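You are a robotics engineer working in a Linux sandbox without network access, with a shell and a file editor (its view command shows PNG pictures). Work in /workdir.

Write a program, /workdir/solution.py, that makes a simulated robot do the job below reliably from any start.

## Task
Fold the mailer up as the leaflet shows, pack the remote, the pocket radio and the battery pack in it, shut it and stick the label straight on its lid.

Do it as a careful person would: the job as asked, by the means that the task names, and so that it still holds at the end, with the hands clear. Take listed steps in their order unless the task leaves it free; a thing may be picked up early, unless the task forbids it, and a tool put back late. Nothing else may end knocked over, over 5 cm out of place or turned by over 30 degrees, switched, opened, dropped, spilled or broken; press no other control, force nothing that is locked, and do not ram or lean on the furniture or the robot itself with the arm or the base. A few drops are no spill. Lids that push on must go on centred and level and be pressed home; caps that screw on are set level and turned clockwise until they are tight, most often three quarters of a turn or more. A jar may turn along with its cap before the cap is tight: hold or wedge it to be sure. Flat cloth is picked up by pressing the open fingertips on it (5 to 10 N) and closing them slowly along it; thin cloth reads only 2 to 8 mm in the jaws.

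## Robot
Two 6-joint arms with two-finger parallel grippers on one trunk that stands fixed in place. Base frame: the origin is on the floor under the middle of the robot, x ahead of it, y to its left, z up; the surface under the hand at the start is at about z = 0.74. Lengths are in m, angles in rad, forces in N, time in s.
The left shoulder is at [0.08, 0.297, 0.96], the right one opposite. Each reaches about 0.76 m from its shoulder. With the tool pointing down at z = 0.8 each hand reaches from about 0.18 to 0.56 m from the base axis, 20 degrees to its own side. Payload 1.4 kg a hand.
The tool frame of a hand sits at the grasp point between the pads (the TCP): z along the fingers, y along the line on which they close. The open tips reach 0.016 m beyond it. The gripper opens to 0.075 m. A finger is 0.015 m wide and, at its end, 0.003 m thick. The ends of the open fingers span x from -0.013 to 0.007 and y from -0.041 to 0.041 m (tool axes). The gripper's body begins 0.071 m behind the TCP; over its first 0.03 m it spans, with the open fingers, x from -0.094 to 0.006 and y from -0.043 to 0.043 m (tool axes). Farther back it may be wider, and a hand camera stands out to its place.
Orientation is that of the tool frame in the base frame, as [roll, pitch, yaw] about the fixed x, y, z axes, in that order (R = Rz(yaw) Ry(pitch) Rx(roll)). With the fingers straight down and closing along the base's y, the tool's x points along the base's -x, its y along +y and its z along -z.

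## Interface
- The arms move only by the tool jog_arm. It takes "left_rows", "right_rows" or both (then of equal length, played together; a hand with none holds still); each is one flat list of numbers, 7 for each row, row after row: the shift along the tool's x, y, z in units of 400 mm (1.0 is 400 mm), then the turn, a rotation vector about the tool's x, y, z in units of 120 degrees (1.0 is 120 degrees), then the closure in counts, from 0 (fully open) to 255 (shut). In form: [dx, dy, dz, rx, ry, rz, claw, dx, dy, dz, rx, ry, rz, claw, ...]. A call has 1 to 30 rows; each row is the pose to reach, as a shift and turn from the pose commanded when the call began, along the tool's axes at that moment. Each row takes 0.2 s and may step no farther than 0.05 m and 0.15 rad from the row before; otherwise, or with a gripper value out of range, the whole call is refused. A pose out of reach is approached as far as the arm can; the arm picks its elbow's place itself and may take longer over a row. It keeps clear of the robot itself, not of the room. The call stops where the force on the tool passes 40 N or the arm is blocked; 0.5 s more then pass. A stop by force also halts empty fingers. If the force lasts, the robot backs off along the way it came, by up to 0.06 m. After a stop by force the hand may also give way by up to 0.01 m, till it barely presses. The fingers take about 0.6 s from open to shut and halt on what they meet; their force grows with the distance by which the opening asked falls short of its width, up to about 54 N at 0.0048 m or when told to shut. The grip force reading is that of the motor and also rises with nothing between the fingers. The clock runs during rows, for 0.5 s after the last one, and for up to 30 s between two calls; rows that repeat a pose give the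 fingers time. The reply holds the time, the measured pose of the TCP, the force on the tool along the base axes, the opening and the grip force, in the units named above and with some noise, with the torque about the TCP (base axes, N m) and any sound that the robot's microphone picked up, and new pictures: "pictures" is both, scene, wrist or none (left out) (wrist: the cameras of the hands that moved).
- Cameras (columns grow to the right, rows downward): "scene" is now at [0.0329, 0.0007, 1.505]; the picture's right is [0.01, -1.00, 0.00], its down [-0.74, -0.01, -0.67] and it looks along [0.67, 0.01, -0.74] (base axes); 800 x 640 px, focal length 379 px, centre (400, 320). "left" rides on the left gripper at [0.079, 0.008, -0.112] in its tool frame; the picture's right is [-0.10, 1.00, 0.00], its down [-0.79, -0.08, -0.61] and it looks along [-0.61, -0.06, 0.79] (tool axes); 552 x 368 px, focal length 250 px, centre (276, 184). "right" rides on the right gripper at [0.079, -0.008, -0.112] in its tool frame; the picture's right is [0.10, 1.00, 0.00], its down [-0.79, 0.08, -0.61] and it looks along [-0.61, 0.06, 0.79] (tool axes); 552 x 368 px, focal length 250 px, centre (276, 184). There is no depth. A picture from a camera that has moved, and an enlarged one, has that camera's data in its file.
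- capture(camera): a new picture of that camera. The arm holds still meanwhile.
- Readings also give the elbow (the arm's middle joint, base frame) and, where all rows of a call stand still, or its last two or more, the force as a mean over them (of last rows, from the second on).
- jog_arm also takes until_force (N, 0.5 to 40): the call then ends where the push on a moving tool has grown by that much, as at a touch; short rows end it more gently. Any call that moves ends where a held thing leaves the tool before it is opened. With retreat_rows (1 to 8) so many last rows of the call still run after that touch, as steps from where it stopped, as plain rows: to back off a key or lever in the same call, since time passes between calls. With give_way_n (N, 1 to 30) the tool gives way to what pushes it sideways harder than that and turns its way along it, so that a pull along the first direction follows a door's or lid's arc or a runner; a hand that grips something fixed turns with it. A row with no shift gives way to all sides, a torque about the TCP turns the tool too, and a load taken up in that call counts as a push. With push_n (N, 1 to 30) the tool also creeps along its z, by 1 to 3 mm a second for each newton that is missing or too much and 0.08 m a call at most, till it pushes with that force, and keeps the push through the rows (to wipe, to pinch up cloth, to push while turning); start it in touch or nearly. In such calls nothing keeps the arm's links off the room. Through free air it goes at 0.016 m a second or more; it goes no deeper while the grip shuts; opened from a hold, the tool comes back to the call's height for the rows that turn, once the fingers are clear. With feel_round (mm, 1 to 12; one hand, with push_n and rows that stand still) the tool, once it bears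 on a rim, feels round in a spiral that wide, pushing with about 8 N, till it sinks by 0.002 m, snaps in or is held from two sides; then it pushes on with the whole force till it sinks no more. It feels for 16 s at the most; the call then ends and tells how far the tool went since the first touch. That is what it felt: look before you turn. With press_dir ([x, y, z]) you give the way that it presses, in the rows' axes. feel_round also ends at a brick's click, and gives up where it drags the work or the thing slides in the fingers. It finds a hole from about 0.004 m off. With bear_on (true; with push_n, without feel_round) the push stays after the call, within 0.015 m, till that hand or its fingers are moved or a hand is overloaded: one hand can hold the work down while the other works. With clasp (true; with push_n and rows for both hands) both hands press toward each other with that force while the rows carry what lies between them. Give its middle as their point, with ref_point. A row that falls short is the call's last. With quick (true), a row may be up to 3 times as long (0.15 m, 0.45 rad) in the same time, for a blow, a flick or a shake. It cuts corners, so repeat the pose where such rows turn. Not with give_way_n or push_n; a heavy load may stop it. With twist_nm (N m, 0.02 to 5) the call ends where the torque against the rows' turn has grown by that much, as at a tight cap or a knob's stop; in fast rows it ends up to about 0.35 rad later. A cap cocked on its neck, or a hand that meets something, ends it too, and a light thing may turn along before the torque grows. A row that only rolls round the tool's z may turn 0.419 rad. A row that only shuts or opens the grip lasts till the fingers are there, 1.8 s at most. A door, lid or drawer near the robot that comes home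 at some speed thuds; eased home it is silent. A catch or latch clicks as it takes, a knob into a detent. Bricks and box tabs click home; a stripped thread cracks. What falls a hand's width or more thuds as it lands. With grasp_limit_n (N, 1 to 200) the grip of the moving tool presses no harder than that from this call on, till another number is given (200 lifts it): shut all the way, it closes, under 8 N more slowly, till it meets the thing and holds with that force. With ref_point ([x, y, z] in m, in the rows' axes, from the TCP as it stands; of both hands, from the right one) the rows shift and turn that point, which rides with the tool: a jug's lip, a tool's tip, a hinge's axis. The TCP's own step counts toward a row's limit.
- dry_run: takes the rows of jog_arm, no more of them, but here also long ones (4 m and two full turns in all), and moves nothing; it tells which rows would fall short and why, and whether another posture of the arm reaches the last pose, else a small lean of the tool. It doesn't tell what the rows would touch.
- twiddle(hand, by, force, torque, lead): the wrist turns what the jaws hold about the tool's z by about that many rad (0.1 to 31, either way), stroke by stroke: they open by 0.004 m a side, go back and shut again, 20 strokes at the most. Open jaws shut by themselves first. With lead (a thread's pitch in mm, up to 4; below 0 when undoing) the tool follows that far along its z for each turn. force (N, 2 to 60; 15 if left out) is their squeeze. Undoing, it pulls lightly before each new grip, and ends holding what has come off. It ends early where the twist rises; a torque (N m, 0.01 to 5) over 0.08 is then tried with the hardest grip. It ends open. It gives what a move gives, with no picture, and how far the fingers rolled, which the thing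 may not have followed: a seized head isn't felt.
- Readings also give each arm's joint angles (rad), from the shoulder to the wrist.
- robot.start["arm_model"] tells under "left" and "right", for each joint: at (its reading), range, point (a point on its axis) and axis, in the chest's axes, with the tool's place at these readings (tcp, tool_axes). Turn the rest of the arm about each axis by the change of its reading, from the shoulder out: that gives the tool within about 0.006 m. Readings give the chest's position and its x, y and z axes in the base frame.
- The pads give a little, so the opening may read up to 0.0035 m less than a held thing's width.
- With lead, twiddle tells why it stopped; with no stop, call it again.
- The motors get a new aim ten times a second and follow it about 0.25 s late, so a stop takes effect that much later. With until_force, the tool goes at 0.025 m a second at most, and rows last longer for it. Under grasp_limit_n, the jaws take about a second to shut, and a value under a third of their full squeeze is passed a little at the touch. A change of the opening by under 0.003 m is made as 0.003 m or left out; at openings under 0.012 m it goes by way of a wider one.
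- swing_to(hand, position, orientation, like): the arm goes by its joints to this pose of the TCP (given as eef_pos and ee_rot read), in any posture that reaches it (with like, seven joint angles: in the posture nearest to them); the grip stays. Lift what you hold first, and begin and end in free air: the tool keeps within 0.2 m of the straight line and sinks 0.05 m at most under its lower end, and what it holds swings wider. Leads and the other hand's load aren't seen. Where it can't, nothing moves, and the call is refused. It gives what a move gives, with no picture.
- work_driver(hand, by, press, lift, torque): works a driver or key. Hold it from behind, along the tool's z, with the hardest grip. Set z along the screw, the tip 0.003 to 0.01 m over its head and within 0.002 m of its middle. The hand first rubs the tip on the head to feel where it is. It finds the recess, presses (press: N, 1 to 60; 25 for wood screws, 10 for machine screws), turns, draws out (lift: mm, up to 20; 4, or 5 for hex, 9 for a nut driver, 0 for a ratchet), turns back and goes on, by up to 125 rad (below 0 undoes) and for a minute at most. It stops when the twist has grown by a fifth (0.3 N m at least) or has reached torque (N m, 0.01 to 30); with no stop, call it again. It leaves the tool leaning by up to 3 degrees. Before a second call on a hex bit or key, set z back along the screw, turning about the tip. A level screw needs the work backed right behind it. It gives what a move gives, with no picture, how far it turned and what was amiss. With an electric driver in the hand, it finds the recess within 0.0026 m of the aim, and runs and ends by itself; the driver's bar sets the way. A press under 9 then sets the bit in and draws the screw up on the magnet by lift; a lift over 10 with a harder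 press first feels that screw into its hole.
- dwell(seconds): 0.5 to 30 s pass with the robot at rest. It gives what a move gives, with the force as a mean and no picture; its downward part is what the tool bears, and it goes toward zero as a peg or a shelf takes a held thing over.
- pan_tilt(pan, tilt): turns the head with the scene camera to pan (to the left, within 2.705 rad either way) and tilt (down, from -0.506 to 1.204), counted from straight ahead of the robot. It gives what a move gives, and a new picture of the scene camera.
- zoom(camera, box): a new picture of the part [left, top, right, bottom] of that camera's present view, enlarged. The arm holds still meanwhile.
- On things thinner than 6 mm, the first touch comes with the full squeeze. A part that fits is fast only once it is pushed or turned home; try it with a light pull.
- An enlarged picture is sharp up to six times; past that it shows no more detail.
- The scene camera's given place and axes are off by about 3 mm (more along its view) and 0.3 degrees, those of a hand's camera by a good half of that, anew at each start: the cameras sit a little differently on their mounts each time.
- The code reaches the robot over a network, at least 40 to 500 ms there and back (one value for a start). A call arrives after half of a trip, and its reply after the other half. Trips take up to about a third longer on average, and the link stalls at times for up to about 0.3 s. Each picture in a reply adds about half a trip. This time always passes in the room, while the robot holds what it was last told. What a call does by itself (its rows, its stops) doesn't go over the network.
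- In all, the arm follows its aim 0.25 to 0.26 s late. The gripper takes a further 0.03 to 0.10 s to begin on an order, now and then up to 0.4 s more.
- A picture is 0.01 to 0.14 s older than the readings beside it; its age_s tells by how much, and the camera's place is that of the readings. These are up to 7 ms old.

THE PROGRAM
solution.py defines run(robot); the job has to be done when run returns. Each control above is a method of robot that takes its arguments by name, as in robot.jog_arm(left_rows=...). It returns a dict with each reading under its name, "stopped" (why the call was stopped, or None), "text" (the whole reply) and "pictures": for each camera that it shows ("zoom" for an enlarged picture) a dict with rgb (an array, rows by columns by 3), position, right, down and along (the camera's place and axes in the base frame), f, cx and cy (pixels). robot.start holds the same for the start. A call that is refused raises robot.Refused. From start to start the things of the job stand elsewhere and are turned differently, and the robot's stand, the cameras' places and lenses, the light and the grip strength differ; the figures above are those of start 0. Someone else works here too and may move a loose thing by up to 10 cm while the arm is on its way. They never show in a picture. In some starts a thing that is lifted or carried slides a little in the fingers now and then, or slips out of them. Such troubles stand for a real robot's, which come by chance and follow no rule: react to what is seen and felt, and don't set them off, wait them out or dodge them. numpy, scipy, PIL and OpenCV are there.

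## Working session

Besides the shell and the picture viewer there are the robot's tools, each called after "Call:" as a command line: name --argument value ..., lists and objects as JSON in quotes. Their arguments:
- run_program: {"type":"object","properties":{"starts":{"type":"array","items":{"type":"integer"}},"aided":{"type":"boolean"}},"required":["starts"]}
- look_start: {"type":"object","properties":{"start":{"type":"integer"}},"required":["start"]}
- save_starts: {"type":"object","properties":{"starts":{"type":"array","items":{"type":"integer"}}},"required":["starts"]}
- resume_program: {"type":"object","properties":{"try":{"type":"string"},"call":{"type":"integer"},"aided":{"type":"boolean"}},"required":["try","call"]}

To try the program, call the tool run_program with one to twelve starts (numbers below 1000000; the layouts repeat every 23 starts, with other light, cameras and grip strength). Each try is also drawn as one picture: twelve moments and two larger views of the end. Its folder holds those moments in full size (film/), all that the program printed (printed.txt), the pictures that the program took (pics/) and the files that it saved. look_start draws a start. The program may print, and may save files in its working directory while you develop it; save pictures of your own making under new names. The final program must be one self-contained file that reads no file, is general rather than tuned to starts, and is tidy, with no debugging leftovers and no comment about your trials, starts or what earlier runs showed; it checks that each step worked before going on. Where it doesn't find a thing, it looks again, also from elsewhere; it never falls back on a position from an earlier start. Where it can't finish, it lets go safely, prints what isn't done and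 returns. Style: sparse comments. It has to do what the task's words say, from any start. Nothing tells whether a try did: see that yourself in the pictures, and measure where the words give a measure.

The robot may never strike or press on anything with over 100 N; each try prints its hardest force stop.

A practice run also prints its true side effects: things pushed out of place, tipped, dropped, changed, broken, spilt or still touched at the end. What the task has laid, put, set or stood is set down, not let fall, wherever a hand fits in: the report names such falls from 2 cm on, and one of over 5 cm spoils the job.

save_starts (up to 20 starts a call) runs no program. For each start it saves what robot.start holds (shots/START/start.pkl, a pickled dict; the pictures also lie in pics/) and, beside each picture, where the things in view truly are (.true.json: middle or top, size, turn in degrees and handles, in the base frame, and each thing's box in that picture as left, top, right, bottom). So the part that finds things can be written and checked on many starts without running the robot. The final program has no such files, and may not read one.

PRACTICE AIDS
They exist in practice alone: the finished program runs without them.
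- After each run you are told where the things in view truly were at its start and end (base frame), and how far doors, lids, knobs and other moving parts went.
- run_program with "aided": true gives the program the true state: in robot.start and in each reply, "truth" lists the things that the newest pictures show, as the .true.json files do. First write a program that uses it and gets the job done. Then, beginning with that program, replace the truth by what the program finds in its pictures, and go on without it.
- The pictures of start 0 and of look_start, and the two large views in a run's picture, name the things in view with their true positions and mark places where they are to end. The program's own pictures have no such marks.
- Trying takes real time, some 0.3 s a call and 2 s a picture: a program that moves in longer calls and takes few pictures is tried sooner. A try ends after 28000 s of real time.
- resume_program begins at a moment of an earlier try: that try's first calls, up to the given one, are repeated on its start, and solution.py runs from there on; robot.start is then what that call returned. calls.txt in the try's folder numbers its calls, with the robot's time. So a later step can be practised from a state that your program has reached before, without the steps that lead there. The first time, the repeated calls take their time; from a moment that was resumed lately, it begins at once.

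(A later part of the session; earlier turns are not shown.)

```bash
cd /workdir; wc -l src/*.py; cat src/a_core.py src/b_model.py
```

```text
   120 src/a_core.py
   104 src/b_model.py
   360 src/c_robot.py
   263 src/d_see.py
   154 src/d_track.py
   202 src/e_survey.py
   104 src/f_plan.py
    89 src/f_slide.py
   407 src/g_fold.py
   103 src/h_shut.py
   167 src/i_pack.py
   102 src/j_label.py
   146 src/k_run.py
   124 src/x_dev.py
  2445 total
import numpy as np
import cv2
from scipy.optimize import least_squares
from scipy.spatial.transform import Rotation

HANDS = ('left', 'right')
UP = np.array([0.0, 0.0, 1.0])
rad = np.radians


def vec(*a):
    return np.array(a, float)


def sin(degrees):
    return np.sin(rad(degrees))


def cos(degrees):
    return np.cos(rad(degrees))


def unit(v):
    v = np.asarray(v, float)
    return v / np.linalg.norm(v)


def rot(v):
    return cv2.Rodrigues(np.asarray(v, float))[0]


def rotvec(R):
    return Rotation.from_matrix(R).as_rotvec()


def pose(R=np.eye(3), p=(0, 0, 0)):
    T = np.eye(4)
    T[:3, :3], T[:3, 3] = R, p
    return T


def inv(T):
    return pose(T[:3, :3].T, -T[:3, :3].T @ T[:3, 3])


def apply(T, P):
    return np.asarray(P, float) @ T[:3, :3].T + T[:3, 3]


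def hinge(point, axis, angle):
    R = rot(np.asarray(axis, float) * angle)
    return pose(R, point - R @ point)


def blend(A, B, t):
    R = rot(rotvec(B[:3, :3] @ A[:3, :3].T) * t) @ A[:3, :3]
    return pose(R, A[:3, 3] + (B[:3, 3] - A[:3, 3]) * t)


def apart(A, B):
    return np.linalg.norm(A[:3, 3] - B[:3, 3]), np.linalg.norm(rotvec(A[:3, :3].T @ B[:3, :3]))


def near_to(A, B, distance, degrees):
    return max(np.divide(apart(A, B), (distance, rad(degrees)))) < 1


def wrap(a, period=2 * np.pi):
    return (a + period / 2) % period - period / 2


def read_pose(reply, hand):
    return pose(Rotation.from_euler('xyz', reply[hand + '_ee_rot']).as_matrix(), reply[hand + '_eef_pos'])


class Chain:
    """Kinematics of one arm, in the base frame."""
    JOINTS = [0, 1, 3, 4, 5, 6]

    def __init__(self, start, hand):
        m = start['arm_model'][hand]
        chest = pose(np.array(start['chest axes']).T, start['chest position'])
        pick = lambda key: np.array(m[key], float)[self.JOINTS]
        self.at, self.range = pick('at'), pick('range')
        self.point = apply(chest, pick('point'))
        self.axis = np.array([unit(chest[:3, :3] @ a) for a in pick('axis')])
        self.tool = chest @ pose(Rotation.from_matrix(np.array(m['tool_axes']).T).as_matrix(), m['tcp'])

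    def links(self, q):
        """How far each link has moved from where it was at the start; q may be a stack of postures."""
        twist = np.zeros((6, 4, 4))
        twist[:, :3, :3] = np.cross(np.eye(3), self.axis[:, None])
        twist[:, :3, 3] = np.cross(self.point, self.axis)
        d = (q - self.at)[..., None, None]
        T = np.eye(4) + np.sin(d) * twist + (1 - np.cos(d)) * (twist @ twist)
        for k in range(1, 6):
            T[..., k, :, :] = T[..., k - 1, :, :] @ T[..., k, :, :]
        return T

    def frames(self, q):
        T = self.links(q)
        points = (T[..., :3, :3] @ self.point[..., None])[..., 0] + T[..., :3, 3]
        return T[..., 5, :, :] @ self.tool, points, (T[..., :3, :3] @ self.axis[..., None])[..., 0]

    def solve(self, goal, q, margin=0.0, offset=0.0):
        lo, hi = self.range[:, 0] + margin + offset, self.range[:, 1] - margin + offset
        shape, goal = goal.shape[:-2], goal.reshape(-1, 4, 4)
        q = np.clip(np.broadcast_to(q, shape + (6,)), lo, hi).reshape(-1, 6)
        miss, open_ = np.zeros(len(q)), np.arange(len(q))
        for _ in range(30):
            T, points, axes = self.frames(q[open_])
            e = np.c_[goal[open_, :3, 3] - T[:, :3, 3], 0.2 * rotvec(goal[open_, :3, :3] @ T[:, :3, :3].transpose(0, 2, 1))]
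            miss[open_] = np.linalg.norm(e, axis=1)
            J = np.concatenate([np.cross(axes, T[:, None, :3, 3] - points), 0.2 * axes], 2)
            step = np.linalg.solve(J @ J.transpose(0, 2, 1) + 2e-5 * np.eye(6), J @ e[..., None])[..., 0]
            q[open_] = np.clip(q[open_] + step * 0.4 / np.maximum(np.abs(step).max(1, keepdims=True), 0.4), lo, hi)
            open_ = open_[miss[open_] > 1e-4]
            if not len(open_):
                break
        return q.reshape(shape + (6,)), miss.reshape(shape)


# ---------------------------------------------------------------- the mailer
CARD = 0.003


def mirrored(half):
    return half + [(-x, y) for x, y in half[::-1]]


def make_panels():
    """name: (parent, point on the crease, axis, outline), in the flat blank's frame (lid toward +y)."""
    notch = [(10.2 * np.cos(a), -129.3 + 10.2 * np.sin(a)) for a in rad([75, 45, 20, 0])]
    round_ = [(65.5 + 22 * np.cos(a), 291 + 22 * np.sin(a)) for a in rad([0, 22, 45, 68, 90])]
    ear = [(100, 67.5), (157, 67.5), (160.4, 71), (160.4, 110.8), (134, 124.8), (100, 127.2)]
    wing = [(92.3, 131.4), (104.7, 134), (117.8, 142), (130, 155), (140, 170), (148, 184.5), (148, 227), (92.3, 246.7)]
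    table = {
        'base': (None, (0, 0), (1, 0), mirrored([(103.2, -64), (103.2, 64)])),
        'front': ('base', (0, -64), (-1, 0), mirrored(notch + [(100, -129.3), (100, -64)])),
        'back': ('base', (0, 64), (1, 0), mirrored([(100, 64), (100, 129.2)])),
        'lid': ('back', (0, 129.2), (1, 0), mirrored([(92.3, 129.2), (92.3, 253.3)])),
        'flap': ('lid', (0, 253.3), (1, 0), mirrored([(87.5, 253.3)] + round_))}
    for side, s in (('L', -1), ('R', 1)):
        for name, parent, x, outline in (
                ('fear', 'front', 100, [(x, -y) for x, y in ear[::-1]]),
                ('bear', 'back', 100, ear),
                ('wing', 'lid', 92.3, wing),
                ('outer', 'base', 103.2, [(103.2, -65.5), (168.2, -65.5), (168.2, 65.5), (103.2, 65.5)]),
                ('top', 'outer' + side, 168.2, [(168.2, -61.5), (175, -61.4), (175, 61.4), (168.2, 61.5)]),
                ('inner', 'top' + side, 175, [(175, -61.4), (238.6, -58.5), (238.6, 58.5), (175, 61.4)])):
            table[name + side] = (parent, (s * x, 0), (0, -s), [(s * a, b) for a, b in outline[::s]])
    return {n: (p, vec(*c, 500 * CARD) / 1000, vec(*a, 0), np.array(o) / 1000) for n, (p, c, a, o) in table.items()}


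PANELS = make_panels()


def panel_frames(B, angles):
    F = {}
    for name, (parent, point, axis, _) in PANELS.items():
        F[name] = B if parent is None else F[parent] @ hinge(point, axis, rad(angles.get(name, 0.0)))
    return F


def inside(poly, P):
    a, b = poly, np.roll(poly, -1, 0)
    x, y = P[:, :1], P[:, 1:2]
    with np.errstate(divide='ignore', invalid='ignore'):
        cross = ((a[:, 1] > y) != (b[:, 1] > y)) & (x < a[:, 0] + (y - a[:, 1]) * (b[:, 0] - a[:, 0]) / (b[:, 1] - a[:, 1]))
    return cross.sum(1) % 2 == 1


def make_rims(step=0.005):
    """Per panel: points along its outline, their outward normals, and whether the rim is a cut edge."""
    rims = {}
    for name, (_, _, _, poly) in PANELS.items():
        P, N = [], []
        for a, b in zip(poly, np.roll(poly, -1, 0)):
            n = max(1, int(np.linalg.norm(b - a) / step))
            P += [a + (b - a) * (i + 0.5) / n for i in range(n)]
            N += [unit([b[1] - a[1], a[0] - b[0]])] * n
        P, N = np.array(P), np.array(N)
        cut = ~np.any([inside(o[3], P + 0.001 * N) for o in PANELS.values()], 0)
        rims[name] = (np.c_[P, np.zeros(len(P))], np.c_[N, np.zeros(len(P))], cut)
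    return rims


RIMS = make_rims()


class View:
    """A picture and its camera."""

    def __init__(self, pic, T=None):
        self.rgb, self.f, self.c = pic['rgb'], pic['f'], vec(pic['cx'] - 0.5, pic['cy'] - 0.5)
        R = Rotation.from_matrix(np.array([pic['right'], pic['down'], pic['along']]).T).as_matrix()
        self.T = pose(R, pic['position']) if T is None else T
        self.h, self.w = self.rgb.shape[:2]

    def project(self, P, T=None):
        Q = apply(inv(self.T if T is None else T), P)
        return Q[..., :2] / np.maximum(Q[..., 2:], 0.01) * self.f + self.c

    def on_plane(self, uv, z):
        uv = np.asarray(uv, float)
        d = np.concatenate([(uv - self.c) / self.f, np.ones(uv.shape[:-1] + (1,))], -1) @ self.T[:3, :3].T
        return self.T[:3, 3] + d * (z - self.T[2, 3]) / d[..., 2:]

    def sample(self, image, uv):
        uv = uv.astype(np.float32)
        return cv2.remap(image, uv[..., 0], uv[..., 1], cv2.INTER_LINEAR, borderMode=cv2.BORDER_REPLICATE)


def panel_blocks(B, angles, skip=()):
    """Thin blocks that cover the panels; a wing takes two."""
    blocks = []
    for name, T in panel_frames(B, angles).items():
        if name in skip:
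            continue
        outline = PANELS[name][3]
        wing = name.startswith('wing')
        for part in (outline[abs(outline[:, 0]) < 0.12], outline[outline[:, 1] > 0.16]) if wing else [outline]:
            blocks.append((T @ pose(p=(*(part.max(0) + part.min(0)) / 2, CARD / 2)), vec(*np.ptp(part, axis=0) / 2, CARD / 2)))
    return blocks
```

```bash
cd /workdir; cat src/c_robot.py
```

```text
# ---------------------------------------------------------------- the robot
TABLE = 0.74
TIP = 0.016
OPEN, SHUT = 0, 255
STIFFNESS = vec(80, 80, 80, 15, 10, 10)
LAG = vec(2.8, 6.0, 5.0, 2.6, 3.6, 3.8) / 1000


class Trouble(Exception):
    pass


def claw_for(gap):
    return float(np.clip(255 * (1 - gap / 0.075), 0, 255))


def gap_for(claw):
    return 0.075 * (1 - claw / SHUT)


def tool_at(tip, along, x_hint):
    """Tool pose with the shut fingertips at tip, the fingers along `along` and the camera toward x_hint."""
    z = unit(along)
    x = unit(x_hint - z * (z @ x_hint))
    return pose(np.array([x, np.cross(z, x), z]).T, tip - TIP * z)


def heading(azimuth, tilt):
    """Unit vector that leans from straight down by tilt toward azimuth (degrees)."""
    a, t = rad(azimuth), rad(tilt)
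    return vec(np.sin(t) * np.cos(a), np.sin(t) * np.sin(a), -np.cos(t))


def shifted(T, d):
    return pose(T[:3, :3], T[:3, 3] + d)


def touching(T, normal):
    """Back a pose off a face, so that a corner of the shut fingertips is on it rather than their middle."""
    return shifted(T, -normal * (abs(normal @ T[:3, :2]) @ vec(0.0065, 0.0025)))


def hand_hulls(gap):
    """Convex pieces of the gripper, in the tool frame."""
    def slabs(*cuts):
        return np.array([(x, y, z) for z, xs, ys in cuts for x in xs for y in ys]) / 1000
    h, out = 500 * gap, []
    for s in (-1, 1):
        cuts = [(15, (-6, 6.5), (s * h, s * (h + 2.5))), (-15, (-35, 7), (s * h, s * (h + 8))),
                (-58, (-78, 7), (s * (h + 3), s * (h + 27))), (-76, (-94, 7), (s * (h + 3), s * (h + 27)))]
        out += [slabs(*cuts[:2]), slabs(*cuts[1:])]
    return out + [slabs((-68, (-94, 7), (-45, 45)), (-98, (-94, 7), (-45, 45))),
                  slabs((-98, (-92, -15), (-29, 29)), (-160, (-73, -15), (-29, 29))),
                  slabs((-117, (-15, 75), (-12, 12)), (-127, (-15, 75), (-12, 12))),
                  slabs((-104, (72, 100), (-20, 20)), (-136, (72, 100), (-20, 20)))]


# Balls that cover an arm stretched ahead: link, x, z, radius (mm).
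STRETCHED = vec(0, 0, np.pi / 2, 0, np.pi / 2, 0)
ARM_BALLS = np.array([(2, 80, 1224, 55), (2, 135, 1275, 40), (2, 190, 1284, 36), (2, 245, 1284, 36), (2, 295, 1284, 38),
                      (2, 338, 1277, 47), (3, 366, 1313, 35), (3, 399, 1345, 42), (4, 408, 1284, 36), (5, 445, 1284, 32)])


FINGER_BALLS = [(x, y, z, r, room) for xs, y, z, r, room in (
    ((-3, 3.5), 1.5, 12, 3.5, -99), ((-13, 3), 2.5, 2, 4, -99), ((-26, -12, 2.5), 4, -12, 5, -3), ((-39, -20, 0), 7, -28, 7.5, 0),
    ((-55, -30, -4), 12, -47, 11, 4), ((-76, -42, -6), 15, -66, 13, 8)) for x in xs]
BODY_BALLS = ([(x, y, -83, 16, 8) for x in (-80, -55, -31, -7) for y in (-31, 31)] + [(-44, 0, -120, 30, 8)]
              + [(x, 0, -120, r, 8) for x, r in ((5, 13), (30, 12), (55, 12), (86, 22))])
# The clearance that each ball should have while the fingertips work.
ROOM = np.array([12] * len(ARM_BALLS) + [b[4] for b in BODY_BALLS + 2 * FINGER_BALLS]) / 1000


def hand_balls(gap):
    fingers = [(x, s * (500 * gap + y), z, r) for s in (-1, 1) for x, y, z, r, _ in FINGER_BALLS]
    return np.array([b[:4] for b in BODY_BALLS] + fingers) / 1000


def balls_at(T, points, radius):
    return np.c_[apply(T, points), np.broadcast_to(radius, len(points))]


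def gap_to_balls(A, B):
    """For each ball of A, the gap to the nearest ball of B."""
    B = B.reshape(-1, 4)
    d = (A[..., :3] ** 2).sum(-1)[..., None] + (B[:, :3] ** 2).sum(1) - 2 * A[..., :3] @ B[:, :3].T
    return (np.sqrt(np.maximum(d, 0)) - B[:, 3]).min(-1) - A[..., 3]


def gap_to_blocks(A, blocks):
    """For each ball, the gap to the nearest block; a block is (pose, half sizes)."""
    gap = np.full(A.shape[:-1], np.inf)
    for T, half in blocks:
        d = abs((A[..., :3] - T[:3, 3]) @ T[:3, :3]) - half
        gap = np.minimum(gap, np.sqrt((np.maximum(d, 0) ** 2).sum(-1)) + np.minimum(d.max(-1), 0))
    return gap - A[..., 3]


# The table and the robot's own stand.
FIXED = [(pose(p=middle), vec(1, 1, 1)) for middle in ((0.5, 0, TABLE - 1), (0.175 - 1, 0, 0.872 - 1))]


class Arm:
    """One arm, with a model of how its true pose differs from its readings."""

    def __init__(self, start, hand):
        self.hand, self.side = hand, 1 if hand == 'left' else -1
        self.chain = Chain(start, hand)
        self.error = np.zeros(12)
        self.q = self.chain.at
        self.order = read_pose(start, hand)
        self.lead = np.zeros(6)
        self.claw = claw_for(start[hand + '_finger_gap'])
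        self.mount = inv(self.order) @ View(start['pictures'][hand]).T
        self.camera, self.sights, self.fingertips, self.table = self.mount, [], [], None
        self.load, self.trim = np.zeros((0, 4)), np.zeros(3)
        self.read(start)
        self.aim_q = self.q

    def read(self, reply):
        seed = np.array(reply[self.hand + '_joint angles'])[Chain.JOINTS]
        self.q = self.chain.solve(read_pose(reply, self.hand), seed, -0.1)[0]
        self.gap, self.force = reply[self.hand + '_finger_gap'], np.array(reply[self.hand + '_wrist_force'])

    def stand(self, e):
        return pose(rot(e[:3]), e[3:6] + self.chain.point[0] - rot(e[:3]) @ self.chain.point[0])

    def true(self, q, e=None):
        e = self.error if e is None else e
        return self.stand(e) @ self.chain.frames(q + e[6:12])[0]

    def joints_for(self, T, seed, margin=0.02):
        off = self.error[6:12]
        q, miss = self.chain.solve(inv(self.stand(self.error)) @ T, seed + off, margin, off)
        return q - off, miss

    def jacobian(self, q, point):
        _, points, axes = self.chain.frames(q + self.error[6:])
        return np.cross(axes, point - points).T

    def pressing(self, T, force, point=None):
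        """The aim with which the soft joints hold the tool at T while it exerts this force."""
        q = self.joints_for(T, self.aim_q)[0]
        give = self.jacobian(q, apply(T, [0, 0, TIP]) if point is None else point).T @ force / STIFFNESS
        # An aim too far from the hand would count as a blocked arm.
        return self.true(q + give / max(1, *np.divide(apart(self.true(q), self.true(q + give)), (0.105, 0.32))))

    def balls(self, q, gap):
        """Middles and radii of balls that cover the arm and hand."""
        home, hand = self.chain.links(STRETCHED), np.vstack([hand_balls(gap), self.load])
        P = np.vstack([[apply(inv(home[k]), vec(x, 300 * self.side, z) / 1000) for k, x, z, _ in ARM_BALLS], apply(self.chain.tool, hand[:, :3])])
        T = (self.stand(self.error) @ self.chain.links(q + self.error[6:]))[..., np.r_[ARM_BALLS[:, 0], [5] * len(hand)], :3, :]
        out = np.empty(T.shape[:-2] + (4,))
        out[..., :3], out[..., 3] = np.einsum('...ij,...j', T, np.c_[P, np.ones(len(P))]), np.r_[ARM_BALLS[:, 3] / 1000, hand[:, 3]]
        return out

    def slack(self, q):
        """How far the nearest joint is from its limit; a nearly straight elbow counts as a limit."""
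        return np.minimum(q - self.chain.range[:, 0] - [0, 0, 0.35, 0, 0, 0], self.chain.range[:, 1] - q).min(-1)

    @property
    def now(self):
        return self.true(self.q)

    @property
    def aim(self):
        return self.true(self.aim_q)

    @property
    def tip(self):
        return apply(self.now, [0, 0, TIP])

    def calibrate(self):
        """Fit the error model, and the camera's place on the hand, to the camera poses seen so far."""
        spread = np.r_[[0.015] * 3, [0.015] * 3, 0.008, 0.008, 0.008, 0.08, 0.008, 0.08]

        def misfit(x):
            camera = self.mount @ pose(rot(x[12:15]), x[15:])
            out = [x[:12] / spread, x[12:15] / 0.003, x[15:] / 0.002]
            for point, ray in self.fingertips:
                seen = apply(inv(camera), point)
                out.append((seen[:2] / seen[2] - ray) / 0.002)
            for q, T, W in self.sights:
                D = inv(T) @ self.true(q, x) @ camera
                out.append(W @ np.r_[rotvec(D[:3, :3]), D[:3, 3]])
            return np.concatenate(out)
        fit = least_squares(misfit, np.r_[self.error, np.zeros(6)], loss='soft_l1', f_scale=2.0)
        self.error = fit.x[:12]
        self.camera = self.mount @ pose(rot(fit.x[12:15]), fit.x[15:])
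        return fit.fun[18 + 2 * len(self.fingertips):].reshape(-1, 6)


class Robot:
    def __init__(self, robot):
        self.robot, self.calls = robot, 0
        self.left, self.right = (Arm(robot.start, h) for h in HANDS)
        self.arms = (self.left, self.right)
        self.head_fix, self.table = np.eye(4), None
        self.head = View(robot.start['pictures']['scene'])
        self.heard, self.moved, self.aims = [], (), {}

    def call(self, name, **args):
        self.calls += 1
        self.reply = getattr(self.robot, name)(**args)
        self.odd(name)
        self.heard += [line for line in self.reply['text'].split('\n') if line.startswith('heard') and 'click' in line]
        if 'left_eef_pos' in self.reply:
            for arm in self.arms:
                arm.read(self.reply)
        return self.reply

    def odd(self, name):
        lines = [l for l in self.reply['text'].split('\n') if l and not l.startswith(('clock', 'left_', 'right_', 'chest', 'head pan', 'left joints', 'right joints', 'stops so far', 'taken', 'hardest press')) and 'cx and cy' not in l]
        if lines:
            print('  !', self.calls, name, lines)

    def swing(self, arm, q):
        P = arm.chain.frames(q)[0]
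        self.call('swing_to', hand=arm.hand, position=P[:3, 3].tolist(), orientation=Rotation.from_matrix(P[:3, :3]).as_euler('xyz').tolist(),
                  like=np.insert(q, 2, 0).tolist())
        arm.aim_q, arm.order, arm.lead = q, P, np.zeros(6)

    def turn_head(self, target):
        d = target - self.head.T[:3, 3]
        tilt = min(1.2, np.arctan2(-d[2], np.hypot(d[0], d[1])))
        self.head = View(self.call('pan_tilt', pan=float(np.arctan2(d[1], d[0])), tilt=float(tilt))['pictures']['scene'])
        return self.head

    def overview(self, points=None, margin=0.1):
        """A picture of the head camera, enlarged round the given points."""
        if points is None:
            view = View(self.call('capture', camera='scene')['pictures']['scene'])
        else:
            uv = self.head.project(points, self.head_fix @ self.head.T)
            middle, size = (uv.max(0) + uv.min(0)) / 2, np.ptp(uv, axis=0) * (1 + 2 * margin)
            half = np.clip(max(size[0] / 10, size[1] / 8), 13.4, 79) * vec(5, 4)
            middle = np.clip(middle, half, vec(self.head.w, self.head.h) - half)
            view = View(self.call('zoom', camera='scene', box=[int(round(b)) for b in np.r_[middle - half, middle + half]])['pictures']['zoom'])
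        view.T, view.table = self.head_fix @ self.head.T, self.table
        return view

    def hand_view(self, arm, reply=None):
        reply = reply or self.call('capture', camera=arm.hand)
        view = View(reply['pictures'][arm.hand], arm.now @ arm.camera)
        view.table = arm.table
        return view

    def play(self, plans, pictures='none', heed_slips=False, **options):
        """Run rows given per arm as lists of (joint angles, claw)."""
        count, self.moved = max(len(p) for p in plans.values()), tuple(a.hand for a in plans)
        size = -(-count // -(-count // 30))
        for first in range(0, count, size):
            args = {}
            for arm, plan in plans.items():
                rows, origin = [], inv(arm.order)
                for i in range(first, min(count, first + size)):
                    q, arm.claw = plan[min(i, len(plan) - 1)]
                    arm.lead = np.clip(arm.lead + (q - arm.aim_q) / 0.004, -1, 1)
                    arm.aim_q, arm.order = q, arm.chain.frames(q + LAG * arm.lead)[0]
                    D = origin @ arm.order
                    rows += [*(D[:3, 3] / 0.4), *(rotvec(D[:3, :3]) / rad(120)), arm.claw]
                args[arm.hand + '_rows'] = [float(r) for r in rows]
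            reply = self.call('jog_arm', pictures=pictures if first + size >= count else 'none', **args, **options)
            if reply['stopped']:
                aims = {a: [(a.aim_q, a.claw)] for a in self.arms}
                for arm in self.arms:
                    arm.aim_q, arm.order, arm.lead = arm.q, arm.chain.frames(arm.q)[0], np.zeros(6)
                if 'held thing left' not in reply['stopped']:
                    self.aims = {a.hand: aim for a, aim in aims.items() if a not in plans}
                    raise Trouble('a hand met something')
                if heed_slips:
                    return reply
                row = first + int(reply['stopped'].split()[3])
                rest = {a: p[min(row, len(p) - 1):] for a, p in plans.items()}
                self.glide({**aims, **{a: p[:1] for a, p in rest.items()}})
                return self.play(rest, pictures, **options)
            short = [a for a in plans if a.hand + ' hand out of reach' in reply['text']]
            for arm in short:
                self.swing(arm, arm.q)
            if short:
                break
        return reply

    def move(self, ways, speed=0.15, rest=0, **options):
        """Move along straight pieces. ways: per arm a list of poses, or of (pose, claw); the lists run in step."""
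        ways = {a: [w if isinstance(w, tuple) else (w, None) for w in (way if isinstance(way, list) else [way])]
                for a, way in ways.items()}
        plans = {a: [(a.aim_q, a.claw)] for a in ways}
        for k in range(max(len(w) for w in ways.values())):
            legs, n = {}, 1
            for arm, way in ways.items():
                q, claw = plans[arm][-1]
                here = arm.true(q)
                goal, new = way[k] if k < len(way) else (here, None)
                d, a = apart(here, goal)
                n = max(n, int(np.ceil(max(d / (0.2 * speed), a / min(0.11, 1.3 * speed)) - 1e-6)))
                legs[arm] = here, goal, claw, claw if new is None else new
            for arm, (here, goal, claw, new) in legs.items():
                for i in range(1, n + 1):
                    q, miss = arm.joints_for(blend(here, goal, i / n), plans[arm][-1][0])
                    self.note_miss(arm, miss, k)
                    plans[arm].append((q, claw + (new - claw) * i / n))
        return self.play({a: p[1:] + [p[-1]] * rest for a, p in plans.items()}, **options)

    def note_miss(self, arm, miss, k):
        if miss > 0.008:
            raise Trouble(f'a pose is out of the {arm.hand} arm\'s reach ({k}, {miss:.3f})')

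    def glide(self, routes, **options):
        """Move by the joints. routes: per arm a list of (posture, claw)."""
        plans = {}
        for arm, route in routes.items():
            plan = [(arm.aim_q, arm.claw)]
            for goal, claw in route:
                n = max(1, int(abs(claw - plan[-1][1]) / 80))
                while True:
                    Q = np.linspace(plan[-1][0], goal, n + 1)
                    T = arm.true(Q)
                    worst = max(max(np.divide(apart(A, B), (0.04, 0.12))) for A, B in zip(T, T[1:]))
                    if worst <= 1:
                        break
                    n = max(n + 1, int(n * worst))
                plan += list(zip(Q, np.linspace(plan[-1][1], claw, n + 1)))[1:]
            plans[arm] = plan[1:]
        return self.play(plans, **options)

    def travel(self, goals, **options):
        """Move by the joints, through free air."""
        routes = {}
        for arm, goal in goals.items():
            goal, claw = goal if isinstance(goal, tuple) else (goal, arm.claw)
            q, miss = arm.joints_for(goal, arm.chain.at)
            self.note_miss(arm, miss, -1)
            routes[arm] = [(q, claw)]
        return self.glide(routes, **options)

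    def wait(self, seconds):
        self.call('dwell', seconds=seconds)

    def grip(self, claws, **options):
        return self.play({a: [(a.aim_q, c)] for a, c in claws.items()}, **options)

    def steer(self, goals, gain=0.8, **options):
        """Move the hands to their (pose, force); what the fingertips then lack is added to their next aims."""
        self.move({a: shifted(a.pressing(T, force), a.trim) for a, (T, force) in goals.items()}, **options)
        for arm, (T, _) in goals.items():
            arm.trim = np.clip(arm.trim + gain * (apply(T, [0, 0, TIP]) - arm.tip), -0.025, 0.025)

    def settle(self, goals, within=0.001, tries=3):
        """Trim the aim until the hands are at their goals."""
        for _ in range(tries):
            ways = {}
            for arm, goal in goals.items():
                e = apply(goal, [0, 0, TIP]) - arm.tip
                if np.linalg.norm(e) > within:
                    ways[arm] = shifted(arm.aim, 0.7 * e * min(1, 0.01 / np.linalg.norm(e)))
            if not ways:
                return
            self.move(ways)
```

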